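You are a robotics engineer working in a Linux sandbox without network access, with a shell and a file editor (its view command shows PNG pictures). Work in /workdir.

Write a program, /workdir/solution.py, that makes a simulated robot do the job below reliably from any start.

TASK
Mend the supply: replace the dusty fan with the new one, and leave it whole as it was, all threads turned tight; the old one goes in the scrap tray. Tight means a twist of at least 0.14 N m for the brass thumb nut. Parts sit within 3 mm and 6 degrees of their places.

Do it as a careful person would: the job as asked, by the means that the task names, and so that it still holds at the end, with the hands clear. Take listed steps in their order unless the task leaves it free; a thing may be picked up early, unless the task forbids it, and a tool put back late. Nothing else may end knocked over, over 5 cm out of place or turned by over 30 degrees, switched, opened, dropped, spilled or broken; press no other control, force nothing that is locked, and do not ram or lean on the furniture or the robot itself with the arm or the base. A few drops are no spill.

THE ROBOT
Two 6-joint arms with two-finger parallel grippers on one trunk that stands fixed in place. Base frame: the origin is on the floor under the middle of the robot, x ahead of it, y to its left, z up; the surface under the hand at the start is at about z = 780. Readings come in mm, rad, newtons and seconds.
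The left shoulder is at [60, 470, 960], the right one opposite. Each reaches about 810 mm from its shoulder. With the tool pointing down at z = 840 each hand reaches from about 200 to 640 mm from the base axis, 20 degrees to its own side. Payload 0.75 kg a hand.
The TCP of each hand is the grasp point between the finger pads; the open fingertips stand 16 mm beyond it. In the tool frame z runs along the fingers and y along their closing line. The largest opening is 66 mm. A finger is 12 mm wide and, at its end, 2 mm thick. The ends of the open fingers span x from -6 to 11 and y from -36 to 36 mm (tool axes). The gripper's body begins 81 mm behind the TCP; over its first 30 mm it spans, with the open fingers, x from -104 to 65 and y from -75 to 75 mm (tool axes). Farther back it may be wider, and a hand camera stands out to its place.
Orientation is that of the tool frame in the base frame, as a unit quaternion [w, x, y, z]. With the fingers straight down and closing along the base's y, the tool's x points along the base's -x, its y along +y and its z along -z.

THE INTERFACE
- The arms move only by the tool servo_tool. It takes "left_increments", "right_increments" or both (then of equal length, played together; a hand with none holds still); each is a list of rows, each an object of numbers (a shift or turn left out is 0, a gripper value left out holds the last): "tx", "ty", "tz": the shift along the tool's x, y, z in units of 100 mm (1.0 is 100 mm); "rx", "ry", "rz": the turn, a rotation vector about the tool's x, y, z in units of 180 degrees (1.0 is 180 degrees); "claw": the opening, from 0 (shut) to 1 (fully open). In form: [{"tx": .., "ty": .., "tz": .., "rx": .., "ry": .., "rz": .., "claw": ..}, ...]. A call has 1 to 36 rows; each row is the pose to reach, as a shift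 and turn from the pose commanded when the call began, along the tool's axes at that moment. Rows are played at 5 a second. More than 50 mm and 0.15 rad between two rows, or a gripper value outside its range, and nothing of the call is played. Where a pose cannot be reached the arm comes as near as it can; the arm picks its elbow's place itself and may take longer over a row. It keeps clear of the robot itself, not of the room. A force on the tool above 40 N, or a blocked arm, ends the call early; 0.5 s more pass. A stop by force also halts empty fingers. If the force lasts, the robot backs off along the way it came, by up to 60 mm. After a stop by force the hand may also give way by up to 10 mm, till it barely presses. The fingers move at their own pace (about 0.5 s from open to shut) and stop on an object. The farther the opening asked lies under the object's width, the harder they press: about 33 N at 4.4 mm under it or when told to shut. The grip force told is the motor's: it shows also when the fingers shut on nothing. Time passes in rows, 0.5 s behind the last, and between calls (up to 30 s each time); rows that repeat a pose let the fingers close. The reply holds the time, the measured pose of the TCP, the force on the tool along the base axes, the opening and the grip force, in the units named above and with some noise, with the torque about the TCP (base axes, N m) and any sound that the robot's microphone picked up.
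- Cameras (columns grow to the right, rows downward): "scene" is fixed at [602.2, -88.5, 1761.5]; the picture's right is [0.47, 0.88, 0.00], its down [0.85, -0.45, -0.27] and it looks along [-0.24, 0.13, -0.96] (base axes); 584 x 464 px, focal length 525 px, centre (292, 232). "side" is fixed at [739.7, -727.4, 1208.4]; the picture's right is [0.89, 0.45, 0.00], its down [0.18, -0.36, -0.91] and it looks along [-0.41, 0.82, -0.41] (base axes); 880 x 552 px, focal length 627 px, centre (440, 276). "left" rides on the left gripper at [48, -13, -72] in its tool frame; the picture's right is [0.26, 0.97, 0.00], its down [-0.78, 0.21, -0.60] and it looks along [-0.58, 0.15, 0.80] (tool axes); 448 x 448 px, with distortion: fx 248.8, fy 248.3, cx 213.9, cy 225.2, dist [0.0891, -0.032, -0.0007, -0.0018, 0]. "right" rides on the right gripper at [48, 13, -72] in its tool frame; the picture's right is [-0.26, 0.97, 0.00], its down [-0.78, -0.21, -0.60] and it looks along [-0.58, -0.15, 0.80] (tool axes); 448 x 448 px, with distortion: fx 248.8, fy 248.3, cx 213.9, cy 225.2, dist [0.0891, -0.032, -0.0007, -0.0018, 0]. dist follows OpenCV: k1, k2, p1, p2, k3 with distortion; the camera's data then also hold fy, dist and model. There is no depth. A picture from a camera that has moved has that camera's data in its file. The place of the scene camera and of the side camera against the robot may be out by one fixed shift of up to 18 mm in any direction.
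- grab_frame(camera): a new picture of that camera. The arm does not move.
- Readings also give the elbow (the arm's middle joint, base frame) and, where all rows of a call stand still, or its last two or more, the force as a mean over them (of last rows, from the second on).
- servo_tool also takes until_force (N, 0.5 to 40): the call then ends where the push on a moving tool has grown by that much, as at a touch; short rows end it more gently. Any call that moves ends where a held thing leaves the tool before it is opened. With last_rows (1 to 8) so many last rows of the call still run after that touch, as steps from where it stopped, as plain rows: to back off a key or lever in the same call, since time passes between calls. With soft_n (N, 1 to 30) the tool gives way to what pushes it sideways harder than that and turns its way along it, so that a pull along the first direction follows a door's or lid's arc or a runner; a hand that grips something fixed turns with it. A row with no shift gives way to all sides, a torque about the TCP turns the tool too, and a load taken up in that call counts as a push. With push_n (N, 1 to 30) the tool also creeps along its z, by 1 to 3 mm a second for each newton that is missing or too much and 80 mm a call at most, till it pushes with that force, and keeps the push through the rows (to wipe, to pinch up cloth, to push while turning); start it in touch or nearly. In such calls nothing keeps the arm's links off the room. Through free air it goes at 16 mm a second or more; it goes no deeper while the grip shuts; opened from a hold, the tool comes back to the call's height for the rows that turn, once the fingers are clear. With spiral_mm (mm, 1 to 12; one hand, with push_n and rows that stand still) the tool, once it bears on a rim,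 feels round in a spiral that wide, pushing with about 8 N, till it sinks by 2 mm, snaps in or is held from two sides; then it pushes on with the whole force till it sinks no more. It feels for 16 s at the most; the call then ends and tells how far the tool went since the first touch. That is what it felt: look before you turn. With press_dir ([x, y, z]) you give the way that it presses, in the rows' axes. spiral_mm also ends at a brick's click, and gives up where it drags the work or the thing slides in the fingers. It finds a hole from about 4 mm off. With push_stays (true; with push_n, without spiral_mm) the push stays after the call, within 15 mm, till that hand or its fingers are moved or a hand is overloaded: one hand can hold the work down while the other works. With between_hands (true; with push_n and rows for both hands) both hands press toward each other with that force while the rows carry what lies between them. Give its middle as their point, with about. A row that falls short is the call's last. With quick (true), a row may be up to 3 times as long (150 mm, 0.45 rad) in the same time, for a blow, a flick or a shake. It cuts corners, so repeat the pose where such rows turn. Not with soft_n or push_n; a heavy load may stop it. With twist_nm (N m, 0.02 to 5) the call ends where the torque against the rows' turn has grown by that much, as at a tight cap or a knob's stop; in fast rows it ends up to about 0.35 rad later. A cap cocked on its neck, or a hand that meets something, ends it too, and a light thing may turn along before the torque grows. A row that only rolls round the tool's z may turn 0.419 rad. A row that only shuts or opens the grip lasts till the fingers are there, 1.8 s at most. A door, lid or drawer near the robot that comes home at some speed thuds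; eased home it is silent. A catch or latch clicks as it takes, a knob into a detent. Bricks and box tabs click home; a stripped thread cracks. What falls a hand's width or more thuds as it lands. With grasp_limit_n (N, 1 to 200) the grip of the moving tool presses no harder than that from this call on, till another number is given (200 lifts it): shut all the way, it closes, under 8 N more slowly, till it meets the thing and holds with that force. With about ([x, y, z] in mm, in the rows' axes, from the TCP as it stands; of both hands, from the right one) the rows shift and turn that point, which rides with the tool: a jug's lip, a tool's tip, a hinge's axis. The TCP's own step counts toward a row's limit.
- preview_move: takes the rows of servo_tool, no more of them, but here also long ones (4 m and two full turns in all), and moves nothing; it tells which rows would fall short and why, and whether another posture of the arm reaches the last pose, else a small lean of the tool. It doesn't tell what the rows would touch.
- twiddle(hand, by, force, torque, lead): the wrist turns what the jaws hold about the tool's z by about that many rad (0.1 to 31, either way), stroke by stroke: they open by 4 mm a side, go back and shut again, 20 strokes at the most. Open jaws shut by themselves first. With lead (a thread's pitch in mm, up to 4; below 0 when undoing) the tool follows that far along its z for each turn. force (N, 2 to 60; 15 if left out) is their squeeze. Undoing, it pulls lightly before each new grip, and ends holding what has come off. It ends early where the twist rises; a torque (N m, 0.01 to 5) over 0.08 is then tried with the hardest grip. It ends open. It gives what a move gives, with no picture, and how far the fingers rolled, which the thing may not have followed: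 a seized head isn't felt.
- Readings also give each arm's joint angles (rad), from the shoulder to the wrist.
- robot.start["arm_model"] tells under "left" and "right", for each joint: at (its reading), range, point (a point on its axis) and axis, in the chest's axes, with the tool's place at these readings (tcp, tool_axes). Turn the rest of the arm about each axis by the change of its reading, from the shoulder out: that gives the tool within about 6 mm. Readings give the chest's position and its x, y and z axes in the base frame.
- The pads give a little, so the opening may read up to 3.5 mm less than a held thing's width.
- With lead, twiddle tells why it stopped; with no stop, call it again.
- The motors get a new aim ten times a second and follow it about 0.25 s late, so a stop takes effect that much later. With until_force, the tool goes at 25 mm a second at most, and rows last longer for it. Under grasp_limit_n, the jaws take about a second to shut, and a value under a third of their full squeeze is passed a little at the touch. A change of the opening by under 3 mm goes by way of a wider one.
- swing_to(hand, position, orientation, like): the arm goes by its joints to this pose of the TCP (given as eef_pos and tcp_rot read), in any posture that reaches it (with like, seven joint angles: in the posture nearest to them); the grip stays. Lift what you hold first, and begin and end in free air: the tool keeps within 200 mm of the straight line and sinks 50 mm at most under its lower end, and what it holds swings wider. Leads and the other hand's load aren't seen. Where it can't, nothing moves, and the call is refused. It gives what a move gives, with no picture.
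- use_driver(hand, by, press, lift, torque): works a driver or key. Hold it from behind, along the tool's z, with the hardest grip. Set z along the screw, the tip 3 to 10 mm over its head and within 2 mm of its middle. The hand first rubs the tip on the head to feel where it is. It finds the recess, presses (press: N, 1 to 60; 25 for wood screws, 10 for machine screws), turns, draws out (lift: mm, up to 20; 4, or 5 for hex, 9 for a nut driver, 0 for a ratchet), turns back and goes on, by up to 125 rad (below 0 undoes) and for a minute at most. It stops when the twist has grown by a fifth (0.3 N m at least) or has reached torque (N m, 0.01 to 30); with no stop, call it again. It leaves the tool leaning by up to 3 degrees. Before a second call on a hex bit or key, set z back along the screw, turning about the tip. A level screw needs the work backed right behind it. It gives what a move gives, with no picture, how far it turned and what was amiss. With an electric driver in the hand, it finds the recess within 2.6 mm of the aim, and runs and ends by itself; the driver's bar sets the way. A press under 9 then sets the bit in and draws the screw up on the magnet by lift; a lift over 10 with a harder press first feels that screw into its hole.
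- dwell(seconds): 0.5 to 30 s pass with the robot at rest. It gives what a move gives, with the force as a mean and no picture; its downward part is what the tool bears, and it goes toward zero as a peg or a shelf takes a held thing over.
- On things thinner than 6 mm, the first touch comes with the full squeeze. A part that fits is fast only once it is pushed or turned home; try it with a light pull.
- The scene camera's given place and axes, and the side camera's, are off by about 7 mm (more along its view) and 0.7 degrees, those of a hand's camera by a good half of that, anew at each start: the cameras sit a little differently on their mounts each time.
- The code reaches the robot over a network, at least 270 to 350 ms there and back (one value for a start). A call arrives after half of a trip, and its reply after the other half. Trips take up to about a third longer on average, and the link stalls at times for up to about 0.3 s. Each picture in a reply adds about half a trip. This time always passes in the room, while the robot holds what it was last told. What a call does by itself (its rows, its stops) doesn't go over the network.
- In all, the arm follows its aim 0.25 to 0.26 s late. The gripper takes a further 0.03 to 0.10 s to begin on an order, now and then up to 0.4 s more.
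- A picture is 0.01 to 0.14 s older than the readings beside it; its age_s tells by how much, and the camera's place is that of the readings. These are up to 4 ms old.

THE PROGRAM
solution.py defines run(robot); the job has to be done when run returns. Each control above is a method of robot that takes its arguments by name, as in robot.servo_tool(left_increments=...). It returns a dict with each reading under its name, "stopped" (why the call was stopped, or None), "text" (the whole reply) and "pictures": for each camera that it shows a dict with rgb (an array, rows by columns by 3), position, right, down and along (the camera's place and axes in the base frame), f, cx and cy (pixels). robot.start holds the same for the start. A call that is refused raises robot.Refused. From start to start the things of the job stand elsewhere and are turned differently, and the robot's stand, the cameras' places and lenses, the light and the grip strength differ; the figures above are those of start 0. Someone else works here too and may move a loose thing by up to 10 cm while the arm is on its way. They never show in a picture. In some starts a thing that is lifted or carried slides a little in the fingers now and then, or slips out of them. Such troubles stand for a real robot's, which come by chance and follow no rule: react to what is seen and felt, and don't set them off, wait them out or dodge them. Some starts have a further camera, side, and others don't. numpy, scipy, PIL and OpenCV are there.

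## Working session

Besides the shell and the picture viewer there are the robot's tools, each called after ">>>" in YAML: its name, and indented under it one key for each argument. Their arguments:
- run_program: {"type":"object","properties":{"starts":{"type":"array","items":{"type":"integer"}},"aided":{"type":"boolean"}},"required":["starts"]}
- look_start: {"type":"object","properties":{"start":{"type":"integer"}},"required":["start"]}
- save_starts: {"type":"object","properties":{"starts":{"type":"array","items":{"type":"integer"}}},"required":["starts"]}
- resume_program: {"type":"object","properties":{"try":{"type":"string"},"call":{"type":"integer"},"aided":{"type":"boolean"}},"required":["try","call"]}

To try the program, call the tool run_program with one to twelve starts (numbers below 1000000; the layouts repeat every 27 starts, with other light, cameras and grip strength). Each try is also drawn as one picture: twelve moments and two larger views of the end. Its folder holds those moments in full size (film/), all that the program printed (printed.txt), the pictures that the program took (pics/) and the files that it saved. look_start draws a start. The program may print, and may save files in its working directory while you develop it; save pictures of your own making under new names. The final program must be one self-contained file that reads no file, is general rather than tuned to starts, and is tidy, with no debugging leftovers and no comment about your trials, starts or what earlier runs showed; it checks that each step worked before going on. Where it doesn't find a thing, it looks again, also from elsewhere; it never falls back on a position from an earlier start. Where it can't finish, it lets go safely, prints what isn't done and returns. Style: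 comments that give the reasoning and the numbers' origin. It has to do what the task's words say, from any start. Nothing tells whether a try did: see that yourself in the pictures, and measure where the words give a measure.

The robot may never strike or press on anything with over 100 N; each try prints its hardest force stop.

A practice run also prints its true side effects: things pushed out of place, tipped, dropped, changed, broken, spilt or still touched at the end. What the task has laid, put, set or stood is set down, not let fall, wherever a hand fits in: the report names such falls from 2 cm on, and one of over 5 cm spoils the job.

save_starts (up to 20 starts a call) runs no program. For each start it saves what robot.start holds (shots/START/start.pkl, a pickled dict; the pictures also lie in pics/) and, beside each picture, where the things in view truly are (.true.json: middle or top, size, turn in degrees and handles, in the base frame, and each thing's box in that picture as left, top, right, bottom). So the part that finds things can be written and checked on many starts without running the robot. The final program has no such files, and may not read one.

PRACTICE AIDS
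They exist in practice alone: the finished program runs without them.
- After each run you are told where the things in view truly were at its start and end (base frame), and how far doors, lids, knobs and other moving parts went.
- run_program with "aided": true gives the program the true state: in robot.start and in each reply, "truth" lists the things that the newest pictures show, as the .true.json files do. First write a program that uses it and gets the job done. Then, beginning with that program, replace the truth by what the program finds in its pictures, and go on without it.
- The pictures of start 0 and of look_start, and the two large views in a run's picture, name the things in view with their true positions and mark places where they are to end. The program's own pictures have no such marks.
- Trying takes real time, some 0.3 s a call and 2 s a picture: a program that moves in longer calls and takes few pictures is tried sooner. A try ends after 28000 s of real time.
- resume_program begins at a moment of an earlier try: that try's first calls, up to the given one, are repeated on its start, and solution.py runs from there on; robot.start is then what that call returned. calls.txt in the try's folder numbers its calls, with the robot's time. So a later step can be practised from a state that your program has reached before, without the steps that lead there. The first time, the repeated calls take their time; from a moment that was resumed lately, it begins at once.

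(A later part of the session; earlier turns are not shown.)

>>> run_program:
  starts: [0,2,8]
  aided: true

```text
start 0: the program ran to its end; ended at 296 s after 182 calls; force stops 0; side effects: none; picture: runs/008_start0/film.png
truly, at the start (base frame, mm): power supply middle [368.0, -54.0, 822.0], turned -134.0 degrees; new fan middle [567.0, 233.0, 790.0], turned -159.0 degrees; fan guard middle [351.0, -72.0, 853.0], turned -134.0 degrees; brass thumb nut middle [350.0, -43.0, 864.0], turned -134.0 degrees; brass thumb nut middle [351.0, -100.0, 864.0], turned -134.0 degrees; dusty fan middle [351.0, -72.0, 840.0], turned -134.0 degrees; scrap top [492.0, -252.0, 784.0], turned -71.0 degrees; scrap tray middle [492.0, -252.0, 794.0], turned -71.0 degrees
truly, at the end (base frame, mm): power supply middle [367.0, -52.0, 822.0], turned -134.0 degrees; new fan middle [567.0, 233.0, 790.0], turned -159.0 degrees; fan guard middle [349.0, -70.0, 853.0], turned -134.0 degrees; brass thumb nut middle [349.0, -42.0, 868.0], turned 33.0 degrees; brass thumb nut middle [350.0, -98.0, 864.0], turned -134.0 degrees; dusty fan middle [349.0, -70.0, 840.0], turned -134.0 degrees; scrap top [492.0, -252.0, 784.0], turned -71.0 degrees; scrap tray middle [492.0, -252.0, 794.0], turned -71.0 degrees
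-0.11 -0.94]
     d [-0.56 -1.86 -5.38 -0.48  0.23  0.54]
  look 156 4.22 [0.13 1.04 0.06] err [-3.93 -0.02 -1.19]
     d [ 0.34  2.28  3.82  0.67 -0.38 -0.05]
  look 158 4.31 [-0.27 -0.96 -0.06] err [-2.61 -0.03 -0.99]
     d [ 0.1   0.01 -0.3   0.22 -0.05 -0.12]
NUT 13 (array([  6.14, -18.55,  28.48]), np.float64(31.259620735924727), 0.6388888888888888, 0.5714285714285714) [([349.0, -42.0, 868.0], 130.0, 0), ([350.0, -98.0, 864.0], -134.0, 0)]
turned 159 247.2 [  0.3    0.89   3.4    0.23  -0.04 -91.02] F [ 0.3 -0.1  0.4] M [ 0.15 -0.02 -0.06] gap 19.1 15.9 None []
  look 162 4.15 [-0.04  0.26  0.04] err [-2.76  0.02 -0.94]
     d [-0.06 -1.13 -1.98 -0.44  0.25  0.42]
  look 164 4.23 [-0.03  0.06 -0.01] err [-2.96  0.13 -1.04]
     d [ 0.32 -0.07 -0.08 -0.1  -0.01 -0.09]
NUT 14 (array([  5.59, -19.16,  28.94]), np.float64(30.497629374926476), 0.5277777777777778, 0.6428571428571429) [([349.0, -42.0, 868.0], 39.0, 0), ([350.0, -98.0, 864.0], -134.0, 0)]
turned 165 258.6 [  0.08   0.47  -0.02  -0.06   0.09 -90.81] F [ -8.9 -11.8   1.3] M [ 0.18 -0.14 -0.06] gap 19.1 15.5 None []
  look 168 4.31 [ 0.06 -0.04 -0.01] err [-2.75 -0.02 -1.02]
     d [-0.72  0.29  1.15  0.13 -0.11  0.32]
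NUT 15 (array([  5.68, -19.07,  28.66]), np.float64(30.348506215244015), 0.5833333333333334, 0.5714285714285714) [([349.0, -41.0, 868.0], -50.0, 0), ([350.0, -98.0, 864.0], -134.0, 0)]
turned 169 268.0 [ -0.38   0.51  -1.35  -0.27  -0.1  -91.51] F [-5.3 -7.5  0. ] M [ 0.17 -0.16 -0.03] gap 19.1 15.1 None []
  look 172 4.31 [0.22 0.46 0.14] err [-3.06 -0.04 -1.08]
     d [-0.87  0.04  1.21  0.15 -0.05  0.62]
NUT 16 (array([  4.81, -19.45,  29.78]), np.float64(29.976486775721796), 0.6944444444444444, 0.5714285714285714) [([349.0, -42.0, 868.0], -143.0, 0), ([350.0, -98.0, 864.0], -134.0, 0)]
turned 173 278.2 [  0.27   0.26  -1.11  -0.32  -0.26 -91.99] F [-1.3 -1.1  1.5] M [-0.16  0.24 -0.08] gap 19.1 15.7 None []
  look 176 4.22 [ 0.03 -0.43 -0.09] err [-3.04  0.09 -1.07]
     d [-0.89 -0.28  2.02  0.09  0.03  0.62]
  look 178 4.31 [-0.33  0.04 -0.12] err [-1.54  0.04 -1.21]
     d [-0.26  0.86 -1.49  0.25 -0.06 -0.08]
NUT 17 (array([  4.42, -19.92,  30.56]), np.float64(29.819941824005724), 0.8055555555555556, 0.5714285714285714) [([349.0, -42.0, 868.0], 124.0, 0), ([350.0, -98.0, 864.0], -134.0, 0)]
turned 179 289.4 [ -0.84   0.44   3.69   0.18  -0.09 -90.86] F [ 9.  14.2 -0.1] M [-0.14  0.17 -0.03] gap 19.1 15.0 None []
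  look 182 4.23 [ 0.29 -0.42  0.11] err [-2.67  0.08 -1.07]

start 2: the program ran to its end; ended at 286 s after 178 calls; force stops 0; side effects: none; picture: runs/008_start2/film.png
truly, at the start (base frame, mm): power supply middle [441.0, 145.0, 822.0], turned -108.0 degrees; new fan middle [601.0, 99.0, 790.0], turned 79.0 degrees; fan guard middle [433.0, 121.0, 853.0], turned -108.0 degrees; brass thumb nut middle [420.0, 146.0, 864.0], turned -108.0 degrees; brass thumb nut middle [446.0, 96.0, 864.0], turned -108.0 degrees; dusty fan middle [433.0, 121.0, 840.0], turned -108.0 degrees; scrap top [513.0, -25.0, 784.0], turned -89.0 degrees; scrap tray middle [513.0, -25.0, 794.0], turned -89.0 degrees
truly, at the end (base frame, mm): power supply middle [440.0, 144.0, 822.0], turned -108.0 degrees; new fan middle [601.0, 99.0, 790.0], turned 79.0 degrees; fan guard middle [433.0, 121.0, 853.0], turned -108.0 degrees; brass thumb nut middle [420.0, 146.0, 868.0], turned 49.0 degrees; brass thumb nut middle [446.0, 96.0, 864.0], turned -108.0 degrees; dusty fan middle [433.0, 121.0, 840.0], turned -108.0 degrees; scrap top [513.0, -25.0, 784.0], turned -89.0 degrees; scrap tray middle [513.0, -25.0, 794.0], turned -89.0 degrees
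 0.44 -4.8   0.37  0.46  0.33]
  look 146 3.7 [-0.04 -0.02  0.05] err [-3.71  3.92 -2.55]
     d [ 0.87 -0.1   1.9  -0.38 -0.41 -0.36]
  look 148 3.86 [-0.11 -0.01 -0.  ] err [-3.48  3.94 -2.45]
     d [-0.63  0.99 -0.83  0.    0.07  0.35]
  look 150 3.63 [ 0.32 -0.27 -0.07] err [-3.59  3.67 -2.65]
     d [-0.38  0.64 -1.92  0.39  0.39  0.07]
  look 152 3.76 [-0.34  0.15  0.13] err [-3.82  3.81 -2.51]
     d [-0.17 -0.14 -0.69  0.05 -0.09 -0.16]
NUT 14 (array([  6.34, -21.66,  27.44]), np.float64(30.54287087754443), 0.6388888888888888, 1.0) [([420.0, 146.0, 868.0], 51.0, 0), ([446.0, 96.0, 864.0], -108.0, 0)]
turned 153 241.7 [  0.07   0.44   0.39  -0.22   0.2  -90.97] F [ 1.2 -1.3  5.3] M [ 0.23  0.11 -0.08] gap 19.0 12.3 None []
  look 156 3.75 [ 0.11  0.24 -0.  ] err [-3.57  3.99 -2.42]
     d [-0.76 -1.4   0.41 -0.46 -0.44 -0.07]
  look 158 3.67 [-0.03 -0.18 -0.03] err [-3.46  3.8  -2.48]
     d [ 0.42 -0.37  0.51 -0.27 -0.38  0.01]
NUT 15 (array([  6.33, -22.21,  27.05]), np.float64(30.686757994886236), 0.7777777777777778, 1.0) [([420.0, 146.0, 868.0], -40.0, 0), ([446.0, 96.0, 864.0], -108.0, 0)]
turned 159 252.8 [  0.28   0.27  -0.71  -0.     0.24 -91.1 ] F [ 1.5 -0.9  4.4] M [ 0.18  0.08 -0.09] gap 19.0 11.9 None []
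  look 162 3.64 [-0.37 -0.22 -0.01] err [-3.6   3.99 -2.34]
     d [ 0.95  0.31  1.19 -0.45 -0.76  0.1 ]
  look 164 3.64 [0.39 0.45 0.03] err [-2.84  3.89 -2.61]
     d [-0.77 -1.35 -0.27 -0.25 -0.24  0.15]
  look 166 3.7 [ 0.4  -0.22  0.  ] err [-3.8   3.86 -2.72]
     d [ 0.53 -0.07 -0.71 -0.11 -0.   -0.07]
NUT 16 (array([  6.87, -21.81,  27.09]), np.float64(30.902052831814274), 0.75, 1.0) [([420.0, 146.0, 868.0], -130.0, 0), ([446.0, 96.0, 864.0], -108.0, 0)]
turned 167 266.6 [ -0.33  -0.23   1.61   0.13  -0.04 -91.12] F [ 7.4 -4.8  0. ] M [ 0.26  0.14 -0.05] gap 19.0 13.1 None []
  look 170 3.95 [-0.44  0.06 -0.  ] err [-3.53  3.96 -2.42]
     d [-0.    1.49 -2.37  0.11  0.05  0.17]
  look 172 3.76 [-0.31 -0.08 -0.01] err [-4.24  3.86 -2.29]
     d [ 0.89 -1.08  1.24 -0.56 -0.7   0.01]
  look 174 3.89 [0.37 0.14 0.09] err [-3.33  4.   -2.47]
     d [-0.17  0.13  0.74 -0.25 -0.25 -0.22]
NUT 17 (array([  6.7 , -21.47,  27.69]), np.float64(30.848390303164464), 0.7222222222222222, 1.0) [([420.0, 145.0, 868.0], 139.0, 0), ([446.0, 96.0, 864.0], -108.0, 0)]
turned 175 280.5 [  0.37  -0.03   1.56   0.04   0.13 -90.79] F [ 5.8 -4.5  0. ] M [-0.06  0.    0.05] gap 19.0 13.4 None []
  look 178 3.77 [ 0.01 -0.09 -0.2 ] err [-3.74  3.91 -2.54]

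start 8: the program ran to its end; ended at 275 s after 170 calls; force stops 0; side effects: none; picture: runs/008_start8/film.png
truly, at the start (base frame, mm): power supply middle [476.0, -70.0, 822.0], turned -112.0 degrees; new fan middle [541.0, 159.0, 790.0], turned -41.0 degrees; fan guard middle [467.0, -93.0, 853.0], turned -112.0 degrees; brass thumb nut middle [456.0, -67.0, 864.0], turned -112.0 degrees; brass thumb nut middle [478.0, -119.0, 864.0], turned -112.0 degrees; dusty fan middle [467.0, -93.0, 840.0], turned -112.0 degrees; scrap top [504.0, -255.0, 784.0], turned -73.0 degrees; scrap tray middle [504.0, -255.0, 794.0], turned -73.0 degrees
truly, at the end (base frame, mm): power supply middle [475.0, -66.0, 822.0], turned -115.0 degrees; new fan middle [541.0, 159.0, 790.0], turned -41.0 degrees; fan guard middle [465.0, -88.0, 853.0], turned -115.0 degrees; brass thumb nut middle [455.0, -61.0, 868.0], turned 42.0 degrees; brass thumb nut middle [475.0, -115.0, 864.0], turned -115.0 degrees; dusty fan middle [465.0, -88.0, 840.0], turned -115.0 degrees; scrap top [504.0, -255.0, 784.0], turned -73.0 degrees; scrap tray middle [504.0, -255.0, 794.0], turned -73.0 degrees
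6 -3.43 -2.02]
     d [-0.   -0.1   0.06 -0.03 -0.49 -0.38]
NUT 14 (array([  4.34, -19.48,  31.16]), np.float64(30.20416081337649), 0.8611111111111112, 0.7142857142857143) [([455.0, -62.0, 868.0], 44.0, 0), ([475.0, -115.0, 864.0], -114.0, 0)]
turned 139 226.3 [ -1.1   -0.3    1.54  -0.42   0.37 -90.73] F [ 9.5  7.7 -0.7] M [ 0.07  0.13 -0.01] gap 18.9 9.5 None []
  look 142 3.4 [-0.58  0.61 -0.32] err [-8.13 -3.52 -2.07]
     d [-0.23 -0.54 -4.66 -0.46 -0.1  -3.32]
  look 144 4.1 [0.15 0.19 0.02] err [-8.41 -3.37 -2.11]
     d [ 0.31 -0.26 -2.28 -0.35 -0.29  0.03]
  look 146 4.14 [ 0.25  0.04 -0.01] err [-8.07 -3.39 -1.92]
     d [ 0.47 -0.12  0.97 -0.17 -0.48  0.03]
NUT 15 (array([  4.53, -19.64,  31.04]), np.float64(30.370113716065077), 0.8333333333333334, 0.7142857142857143) [([455.0, -62.0, 868.0], -47.0, 0), ([475.0, -115.0, 864.0], -114.0, 0)]
turned 147 239.2 [ -0.37  -1.28  -1.17  -0.53   0.57 -90.87] F [-3.7 -3.2  2.6] M [-0.1   0.04  0.  ] gap 18.9 9.3 None []
  look 150 3.38 [-0.03 -0.02 -0.04] err [-8.28 -3.59 -2.21]
     d [-0.24 -0.03  3.45  0.18 -0.23 -3.51]
  look 152 3.9 [-0.04 -0.    0.05] err [-8.14 -3.4  -1.96]
     d [-0.4   0.06 -2.49 -0.39 -0.2   0.1 ]
  look 154 3.89 [-0.21 -0.22 -0.08] err [-7.99 -3.32 -1.95]
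     d [ 0.73  0.95 -0.14  0.01 -0.55 -0.13]
  look 156 3.89 [ 0.1   0.1  -0.01] err [-8.09 -3.3  -1.93]
     d [ 0.43  0.65  0.86  0.06 -0.65 -0.13]
NUT 16 (array([  4.44, -19.34,  31.17]), np.float64(30.403723769794496), 0.7777777777777778, 0.5714285714285714) [([456.0, -62.0, 868.0], -138.0, 0), ([475.0, -115.0, 864.0], -115.0, 0)]
turned 157 254.6 [ -0.63  -0.95  -1.26  -0.64   0.64 -90.79] F [-4.9 -4.9  4.1] M [-0.03 -0.07 -0.03] gap 18.9 9.3 None []
  look 160 3.39 [0.36 0.14 0.18] err [-8.13 -3.6  -2.22]
     d [-0.1  -0.14  2.73  0.09 -0.29 -2.88]
  look 162 3.89 [-0.32  0.07 -0.25] err [-7.99 -3.47 -2.04]
     d [ 1.    0.87  1.8   0.23 -0.71 -0.27]
  look 164 3.9 [ 0.14 -0.2   0.05] err [-8.11 -3.41 -2.  ]
     d [-0.89 -0.84 -1.19 -0.46 -0.06  0.15]
  look 166 3.89 [-0.23  0.03 -0.04] err [-8.2  -3.43 -2.01]
     d [ 0.6   0.5   0.6  -0.05 -0.49 -0.19]
NUT 17 (array([  4.52, -19.46,  30.94]), np.float64(30.262232406784463), 0.8333333333333334, 0.5714285714285714) [([456.0, -62.0, 868.0], 132.0, 0), ([475.0, -115.0, 864.0], -115.0, 0)]
turned 167 270.0 [ -1.    -1.1   -1.9   -0.77   0.4  -90.62] F [-3.1 -2.6  3.6] M [-0.21  0.09 -0.01] gap 18.9 9.2 None []
  look 170 3.38 [ 0.08 -0.01  0.13] err [-7.86 -3.58 -2.32]
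```

```bash
cd /workdir && ls && wc -l src/*.py exp/*.py && cat src/a_head.py src/b_edges.py
```

```text
__pycache__
build.sh
dev.py
exp
mont.py
pics
runs
shots
solution.py
src
start0
t1.py
t10.py
t2.py
t3.py
t4.py
t5.py
t6.py
t7.py
t8.py
t9.py
tab.py
truth.py
v
   72 src/a_head.py
  210 src/b_edges.py
   72 src/c_models.py
   59 src/d_kin.py
  192 src/e_arm.py
   51 src/f_lid.py
   44 exp/common.py
   43 exp/common2.py
   23 exp/e2.py
   21 exp/e3.py
   22 exp/e4.py
   20 exp/e5.py
   22 exp/e6.py
  851 total
import cv2
import numpy as np
from scipy.spatial.transform import Rotation


# ---------------------------------------------------------------------------------------------
# Rigid motions.  Poses are 4 x 4 matrices, lengths are in mm.
# ---------------------------------------------------------------------------------------------

def pose(R=None, p=(0, 0, 0)):
    T = np.eye(4)
    if R is not None:
        T[:3, :3] = R
    T[:3, 3] = p
    return T


def shift(x, y, z):
    return pose(None, (x, y, z))


def rot(vector):
    return cv2.Rodrigues(np.asarray(vector, float))[0]


def rotvec(R):
    return Rotation.from_matrix(R[:3, :3]).as_rotvec()


def flat(x, y, z, yaw):
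    """Pose of a thing that lies level, turned by yaw (rad) about the vertical."""
    return pose(rot((0, 0, yaw)), (x, y, z))


def inv(T):
    return pose(T[:3, :3].T, -T[:3, :3].T @ T[:3, 3])


def apply(T, points):
    return np.asarray(points, float) @ T[:3, :3].T + T[:3, 3]


def small(T):
    """The six numbers (shift, rotation vector) of a pose."""
    return np.concatenate([T[:3, 3], rotvec(T)])


def from_small(v):
    return pose(rot(v[3:]), v[:3])


def yaw_of(T):
    return np.arctan2(T[1, 0], T[0, 0])


def tilt_of(T):
    """Angle (degrees) between a pose's z and the z of the frame that it is given in."""
    return np.degrees(np.arccos(np.clip(T[2, 2], -1, 1)))


def wrap(angle, period=2 * np.pi):
    return (angle + period / 2) % period - period / 2


def norm(v):
    return float(np.linalg.norm(v))


def unit(v):
    v = np.asarray(v, float)
    return v / np.maximum(np.linalg.norm(v, axis=-1, keepdims=True), 1e-9)


# ---------------------------------------------------------------------------------------------
# Pictures, and fitting the known edges of a thing to them
# ---------------------------------------------------------------------------------------------

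class View:
    """One picture with its lens, and the camera's pose as the robot gives it."""

    def __init__(self, picture):
        self.rgb = np.asarray(picture["rgb"], np.float32) / 255
        self.height, self.width = self.rgb.shape[:2]
        self.f = np.array([picture["f"], picture.get("fy") or picture["f"]], float)
        self.centre = np.array([picture["cx"], picture["cy"]], float) - 0.5
        dist = picture.get("dist")
        self.dist = np.zeros(5) if dist is None else np.asarray(dist, float)
        u, _, vt = np.linalg.svd(np.stack([picture[k] for k in ("right", "down", "along")], 1))
        self.given = pose(u @ vt, picture["position"])

    def project(self, points):
        """Pixels of points given in the camera's frame; far outside for what cannot be seen."""
        z = points[..., 2]
        x, y = points[..., 0] / np.maximum(z, 1), points[..., 1] / np.maximum(z, 1)
        k1, k2, p1, p2, k3 = self.dist
        r2 = np.minimum(x * x + y * y, 2.2)     # the lens formula folds back beyond the picture
        gain = 1 + r2 * (k1 + r2 * (k2 + r2 * k3))
        return self.centre + self.f * np.stack([x * gain + 2 * p1 * x * y + p2 * (r2 + 2 * x * x),
                                                y * gain + 2 * p2 * x * y + p1 * (r2 + 2 * y * y)], -1)

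    def inside(self, pixels, margin=1.0):
        return np.all((pixels >= margin) & (pixels <= [self.width - 1 - margin, self.height - 1 - margin]), -1)

    def sample(self, pixels, image=None):
        """Colours at an array of pixels whose last axis is (column, row)."""
        image = self.rgb if image is None else image
        grid = np.clip(pixels, -1e4, 1e4).astype(np.float32).reshape(pixels.shape[0], -1, 2)
        values = cv2.remap(image, grid, None, cv2.INTER_LINEAR, borderMode=cv2.BORDER_REPLICATE)
        return values.reshape(pixels.shape[:-1] + image.shape[2:])

    def mask(self, solids):
        """The pixels covered by convex solids, each given by points in the camera's frame."""
        covered = np.zeros((self.height, self.width), np.uint8)
        for points in solids:
            hull = cv2.convexHull(np.clip(self.project(points), -3000, 3000).round().astype(np.int32))
            cv2.fillConvexPoly(covered, hull, 1)
        return covered


# How the colour changes across an edge, towards its normal, as weights of red, green and blue.
ANY = np.zeros(3)
LIGHTER = np.ones(3) / np.sqrt(3)
BLUER = unit([-1, 0, 1])


class Edges:
    """Points on a thing's edges, each with the edge's direction, its normal and its contrast."""

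    def __init__(self):
        self.points, self.along, self.across, self.contrast = (np.zeros((0, 3)) for _ in range(4))
        self.group = np.zeros(0, "U8")

    def add(self, group, points, along, across, contrast):
        for name, new in (("points", points), ("along", along), ("across", across), ("contrast", contrast)):
            setattr(self, name, np.vstack([getattr(self, name), np.broadcast_to(new, points.shape)]))
        self.group = np.append(self.group, [group] * len(points))
        return self

    def line(self, group, a, b, across, contrast, step):
        a, b = np.asarray(a, float), np.asarray(b, float)
        count = max(1, round(norm(b - a) / step))
        part = (np.arange(count)[:, None] + 0.5) / count
        return self.add(group, a + part * (b - a), unit(b - a), across, contrast)

    def circle(self, group, centre, radius, contrast, count):
        angle = (np.arange(count) + 0.5) * 2 * np.pi / count
        out = np.stack([np.cos(angle), np.sin(angle), 0 * angle], 1)
        return self.add(group, centre + radius * out, np.cross([0, 0, 1], out), out, contrast)

    def rectangle(self, group, centre, half_x, half_y, contrast, step, corner=0.0):
        x, y = np.eye(3)[:2]
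        for out, along, far, half in ((x, y, half_x, half_y), (y, x, half_y, half_x)):
            for side in (-1, 1):
                middle = centre + side * far * out
                self.line(group, middle - (half - corner) * along, middle + (half - corner) * along,
                          side * out, contrast, step)
        return self

    def where(self, keep):
        part = Edges()
        for name in vars(part):
            setattr(part, name, getattr(self, name)[keep])
        return part

    def in_picture(self, view, T):
        """Pixels and unit normals in the picture, for the thing at T in the camera's frame."""
        points = apply(T, self.points)
        pixels = view.project(points)
        along = unit(view.project(points + 0.1 * self.along @ T[:3, :3].T) - pixels)
        across = view.project(points + 0.1 * self.across @ T[:3, :3].T) - pixels
        normals = along[:, ::-1] * [1, -1]
        return pixels, normals * np.where(np.sum(normals * across, 1) < 0, -1, 1)[:, None]

    def visible(self, view, T, hidden=None):
        pixels = view.project(apply(T, self.points))
        keep = view.inside(pixels, 3)
        if hidden is not None:
            keep &= view.sample(pixels, hidden.astype(np.float32)) < 0.01
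        return self.where(keep)


def edge_strength(view, edges, pixels, normals, offsets):
    """How well the picture shows each edge, at some offsets (px) along the edge's normal."""
    along = normals[:, ::-1] * [1, -1]
    grid = (pixels[:, None, None, None] + offsets[:, None, None, None] * normals[:, None, None, None]
            + np.array([-0.75, 0.75])[:, None, None] * normals[:, None, None, None]
            + np.array([-1.0, 0, 1])[:, None] * along[:, None, None, None])
    colours = view.sample(grid)
    step = colours[:, :, 1].mean(2) - colours[:, :, 0].mean(2)
    drift = colours[:, :, :, 2].mean(2) - colours[:, :, :, 0].mean(2)
    signed = np.einsum("nsc,nc->ns", step, edges.contrast)
    strength = np.where(edges.contrast.any(1)[:, None], signed, np.linalg.norm(step, axis=2))
    # An edge that runs across the expected one, such as the wood's grain, counts for less.
    return strength - 0.5 * np.linalg.norm(drift, axis=2), strength


def match_edges(view, edges, T, reach, least=0.02):
    """For each point the best edge within reach (px): its pixel, the normal, and if there is one."""
    pixels, normals = edges.in_picture(view, T)
    offsets = np.arange(-reach - 0.5, reach + 0.75, 0.5)
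    quality, strength = edge_strength(view, edges, pixels, normals, offsets)
    before, middle, after = strength[:, :-2], strength[:, 1:-1], strength[:, 2:]
    peaks = (middle >= before) & (middle > after) & (quality[:, 1:-1] > least)
    score = np.where(peaks, quality[:, 1:-1] / (1 + (offsets[1:-1] / reach) ** 2), 0)
    best = score.argmax(1)
    a, b, c = (v[np.arange(len(best)), best] for v in (before, middle, after))
    offset = offsets[1:-1][best] + 0.25 * (a - c) / np.minimum(a - 2 * b + c, -1e-6)
    return pixels + offset[:, None] * normals, normals, score.max(1) > 0


class Fit:
    """A fitted pose in the camera's frame, with what speaks for it."""

    def __init__(self, T, edges, agrees, spread):
        self.T, self.edges, self.agrees, self.spread = T, edges, agrees, spread
        self.count = int(agrees.sum())

    def share(self, *groups):
        """The part of the visible points (of these groups) that lie on an edge in the picture."""
        chosen = np.isin(self.edges.group, groups) if groups else np.ones(len(self.agrees), bool)
        return float(self.agrees[chosen].mean()) if chosen.sum() >= 4 else 0.0


def fit_edges(view, edges, T, sigma, hidden=None, reaches=(4, 3, 2, 1.5), prior=None):
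    """Moves the pose T till the edges lie on those in the picture.

    sigma (six numbers, mm and degrees, in the thing's own axes) is how far the pose may be from
    the prior; it holds the directions that the visible edges leave open."""
    prior = T if prior is None else prior
    weight = 1 / (np.asarray(sigma, float) * [1, 1, 1, np.pi / 180, np.pi / 180, np.pi / 180]) ** 2
    nudges = [from_small(v) for v in np.eye(6) * 1e-4]
    information = np.diag(weight)
    for reach in reaches:
        seen = edges.visible(view, T, hidden)
        if len(seen.points) < 8:
            return Fit(T, seen, np.zeros(len(seen.points), bool), np.linalg.inv(information))
        targets, normals, found = match_edges(view, seen, T, reach)

        def misses(candidate):
            return np.sum((view.project(apply(candidate, seen.points)) - targets) * normals, 1)

        for _ in range(4):
            miss = misses(T)
            slopes = np.stack([misses(T @ nudge) - miss for nudge in nudges], 1) / 1e-4
            # Neighbouring points share their errors, so each counts as good to 1 px only.
            trust = found / (1 + (miss / (0.3 * reach)) ** 2)
            information = slopes.T @ (trust[:, None] * slopes) + np.diag(weight)
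            T = T @ from_small(-np.linalg.solve(information,
                                                slopes.T @ (trust * miss) + weight * small(inv(prior) @ T)))
    return Fit(T, seen, found & (np.abs(misses(T)) < 0.8), np.linalg.inv(information))


def slide_edges(view, edges, T, reach, hidden=None, turns=(0,)):
    """Coarse search: shifts the thing across the line of sight by up to reach (px) and turns it
    about its own z (degrees), to where most of its edges meet one in the picture."""
    blurred = cv2.GaussianBlur(view.rgb, (0, 0), 0.9)
    gradient = np.stack([cv2.Sobel(blurred, cv2.CV_32F, *d, scale=1 / 8) for d in ((1, 0), (0, 1))], 2)
    if hidden is not None:
        gradient[hidden > 0] = 0
    gradient = np.pad(gradient, ((reach, reach), (reach, reach), (0, 0), (0, 0)))
    size = 2 * reach + 1
    best = (-1, T)
    for turn in turns:
        turned = T @ flat(0, 0, 0, np.radians(turn))
        seen = edges.visible(view, turned)
        if len(seen.points) < 8:
            continue
        pixels, normals = seen.in_picture(view, turned)
        votes = np.zeros((size, size), np.float32)
        for (u, v), n, contrast in zip(pixels.round().astype(int), normals.astype(np.float32), seen.contrast):
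            patch = gradient[v:v + size, u:u + size]
            across = patch[:, :, 0] * n[0] + patch[:, :, 1] * n[1]
            along = np.linalg.norm(patch[:, :, 0] * n[1] - patch[:, :, 1] * n[0], axis=2)
            strength = across @ contrast.astype(np.float32) if contrast.any() else np.linalg.norm(across, axis=2)
            votes += np.clip((strength - along) / (np.abs(strength) + 0.02), 0, 1)
        v, u = np.unravel_index(votes.argmax(), votes.shape)
        if votes.max() > best[0]:
            middle = apply(turned, seen.points).mean(0)
            rates = np.stack([view.project(middle + d) - view.project(middle) for d in np.eye(3)[:2]], 1)
            best = (votes.max(), shift(*np.linalg.solve(rates, [u - reach, v - reach]), 0) @ turned)
    return best[1]
```

```bash
cd /workdir && cat src/c_models.py src/d_kin.py src/f_lid.py
```

```text
# ---------------------------------------------------------------------------------------------
# The things' shapes
# ---------------------------------------------------------------------------------------------

TABLE_Z = 780.0
LID_HEIGHT = 50.0
LID_HALF = (75.0, 43.0)
SEAT = np.array([25.0, 0.0, 0.0])
STUDS = np.array([[5.0, -20.0, 0.0], [45.0, 20.0, 0.0]])
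STUD_HEIGHT = 35.0
HALF = 25.0
FAN_HEIGHT, GUARD_HEIGHT, NUT_HEIGHT = 20.0, 7.0, 14.0
NUT_RADIUS = 10.0


def box(x0, x1, y0, y1, z0, z1):
    return np.array([(x, y, z) for x in (x0, x1) for y in (y0, y1) for z in (z0, z1)], float)


def drum(centre, radius, z0, z1):
    angle = np.arange(12) * np.pi / 6
    return np.array([(radius * np.cos(a), radius * np.sin(a), z) for a in angle for z in (z0, z1)]) + centre


LID_TINT = unit([-0.2, 0.1, 1])


def lid_edges():
    edges = Edges()
    for x in np.arange(-66, -23, 6):
        for side in (-1, 1):
            edges.line("slot", (x + side * 1.2, -26, 0), (x + side * 1.2, 26, 0), (side, 0, 0), LIGHTER, 6.5)
            edges.line("slot end", (x - 0.2, side * 28, 0), (x + 0.2, side * 28, 0), (0, side, 0), LIGHTER, 1)
    for x in (-69, 69):
        for y in (-37, 37):
            edges.circle("screw", (x, y, 0), 1.3, LIGHTER, 6)
    return edges.rectangle("outline", np.zeros(3), 73.8, 41.8, -LID_TINT, 2.5, corner=2)


LID = lid_edges()
NUT = (Edges().circle("rim", (0, 0, NUT_HEIGHT), 9.8, ANY, 36)
       .circle("hole", (0, 0, NUT_HEIGHT), 2.0, LIGHTER, 14))


def finger_edges(gap):
    """The three edges that outline each fingertip, in the tool's frame."""
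    edges = Edges()
    for side in (-1, 1):
        def point(x, y, z):
            return np.array([x, side * (gap / 2 + y), z])
        edges.line("tip", point(7.3, 0.0, 15.4), point(-0.5, -0.15, 15.0), (0, 0, 1), LIGHTER, 0.8)
        edges.line("back", point(-2.17, 0.0, 12.95), point(-13.87, 3.2, -21.05), (-1, 0, 0), LIGHTER, 1.8)
        edges.line("front", point(8.74, 2.33, 13.2), point(14.79, 13.78, -14.8), (1, 0, 0), LIGHTER, 1.5)
    return edges


def finger_solids(gap):
    """Each finger as a convex solid, 1 mm too large, up to where it leaves the picture."""
    solids = []
    for side in (-1, 1):
        tip = box(-2.5, 9.3, -1, 2.6, 16, 16)
        root = box(-23, 22.5, 4.5, 28, -45, -45)
        solids.append((np.vstack([tip, root]) + [0, gap / 2, 0]) * [1, side, 1])
    return solids


def nominal_mount(side):
    """The hand camera in the tool's frame: 50 mm off the axis, 15 degrees round it, 72 mm back."""
    turn = rot((0, 0, np.radians(15 if side == "right" else -15)))
    return pose(turn @ [[0, -0.8, -0.6], [1, 0, 0], [0, -0.6, 0.8]], turn @ [50, 0, -72])


# ---------------------------------------------------------------------------------------------
# The arm's kinematics
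# ---------------------------------------------------------------------------------------------

class Chain:
    """Forward and inverse kinematics of one arm, from the model that the robot gives."""

    def __init__(self, model, chest):
        self.used = [i for i, axis in enumerate(model["axis"]) if norm(axis) > 0.5]
        self.at = np.array(model["at"])[self.used]
        self.range = np.array(model["range"])[self.used]
        self.points = apply(chest, np.array(model["point"])[self.used])
        self.axes = unit(np.array(model["axis"])[self.used] @ chest[:3, :3].T)
        u, _, vt = np.linalg.svd(np.array(model["tool_axes"]).T)
        self.tool = chest @ pose(u @ vt, model["tcp"])
        self.shoulder = self.points[1]
        self.span = norm(self.points[2] - self.points[1]) + norm(self.points[4] - self.points[2])
        upper, fore = self.points[2] - self.points[1], self.points[4] - self.points[2]
        self.straight = self.at[2] - np.arccos(unit(upper) @ unit(fore))    # the elbow's reading then
        self.hand_length = norm(self.tool[:3, 3] - self.points[4])

    def forward(self, q):
        """The tool's pose and the Jacobian (shift and turn in base axes for each joint)."""
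        T, points, axes = np.eye(4), [], []
        for angle, point, axis in zip(q - self.at, self.points, self.axes):
            points.append(apply(T, point))
            axes.append(T[:3, :3] @ axis)
            R = rot(axis * angle)
            T = T @ pose(R, point - R @ point)
        T = T @ self.tool
        return T, np.hstack([np.cross(axes, T[:3, 3] - points), axes]).T

    def inverse(self, T, q):
        """The joint angles next to q that give the pose T (whatever their ranges), or None."""
        q = np.array(q, float)
        for _ in range(40):
            now, jacobian = self.forward(q)
            error = difference(T, now)
            if norm(error[:3]) < 0.005 and norm(error[3:]) < 2e-5:
                return q
            step = np.linalg.lstsq(jacobian, error, rcond=None)[0]
            q += step * min(1, 0.3 / np.abs(step).max())
        return None

    def slack(self, T):
        """By how many mm the arm could still stretch with the tool at T."""
        return self.span - norm(T[:3, 3] - self.hand_length * T[:3, 2] - self.shoulder)


def difference(A, B):
    """From pose B to pose A: the shift and the rotation vector, in the axes that they are given in."""
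    return np.concatenate([A[:3, 3] - B[:3, 3], rotvec(A[:3, :3] @ B[:3, :3].T)])


def moved(T, d):
    """The pose that lies by the difference d from T."""
    return pose(rot(d[3:]) @ T[:3, :3], T[:3, 3] + d[:3])


def slot_pattern(view, T, hidden):
    """How well the picture's light and dark match the eight slots (a correlation).

    The edges alone fit nearly as well one slot further on; the plain lid at both ends tells."""
    x, y = np.meshgrid(np.arange(-72, -8, 3), np.arange(-24, 25, 8))
    pixels = view.project(apply(T, np.stack([x, y, 0 * x], -1))).reshape(-1, 2)
    light = ((x % 6 != 0) | (x < -66) | (x > -24)).ravel()
    seen = view.inside(pixels) & (view.sample(pixels, hidden.astype(np.float32)) < 0.01)
    if min(np.sum(seen & light), np.sum(seen & ~light)) < 3:
        return 0.0
    return float(np.corrcoef(view.sample(pixels)[seen].sum(1) + 1e-6 * light[seen], light[seen])[0, 1])


def lid_score(view, fit, hidden):
    ends = fit.edges.group == "outline"
    ends &= np.abs(fit.edges.across[:, 0]) > 0.5
    return (slot_pattern(view, fit.T, hidden) + fit.share("slot") + fit.share("outline")
            + 0.5 * fit.share("screw") + 0.5 * fit.share("slot end")
            + (0.5 * fit.agrees[ends].mean() if ends.sum() > 3 else 0))


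def fit_lid(view, guess, in_front, on_lid, wide):
    """The lid's pose in the camera's frame, or None.

    in_front are solids in the camera's frame and on_lid solids in the lid's that hide part of it."""
    def hidden(T):
        return view.mask(in_front + [apply(T, solid) for solid in on_lid])

    outline = LID.where(LID.group == "outline")
    sigma = (20, 20, 10, 4, 4, 4) if wide else (4, 4, 4, 1.5, 1.5, 1.5)
    starts = [guess]
    if wide:
        starts += [slide_edges(view, edges, guess, 45, view.mask(in_front), turns=(-6, -3, 0, 3, 6))
                   for edges in (outline, LID)]
    fits = []
    for T in starts:
        cover = hidden(T)
        rough = fit_edges(view, outline, T, sigma, cover, reaches=(10, 7, 5, 3) if wide else (6, 4, 3)).T
        for start in [T] + [rough @ shift(x, 0, 0) for x in ((0, -3, 3, -6, 6, -12, 12) if wide else (0, -3, 3))]:
            cover = hidden(start)
            fit = fit_edges(view, LID, start, (20, 20, 20, 5, 5, 5), cover, reaches=(3, 2, 2, 1.5))
            fits.append((lid_score(view, fit, cover), fit))
    fit = max(fits, key=lambda pair: pair[0])[1]
    cover = hidden(fit.T)
    fit = fit_edges(view, LID, fit.T, (20, 20, 20, 5, 5, 5), cover, reaches=(2, 1.5))
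    fit.score = lid_score(view, fit, cover)
    return fit


STACK = [box(-1, 51, -26, 26, 0, 28)] + [drum(stud, 11, 27, 42) for stud in STUDS]
```

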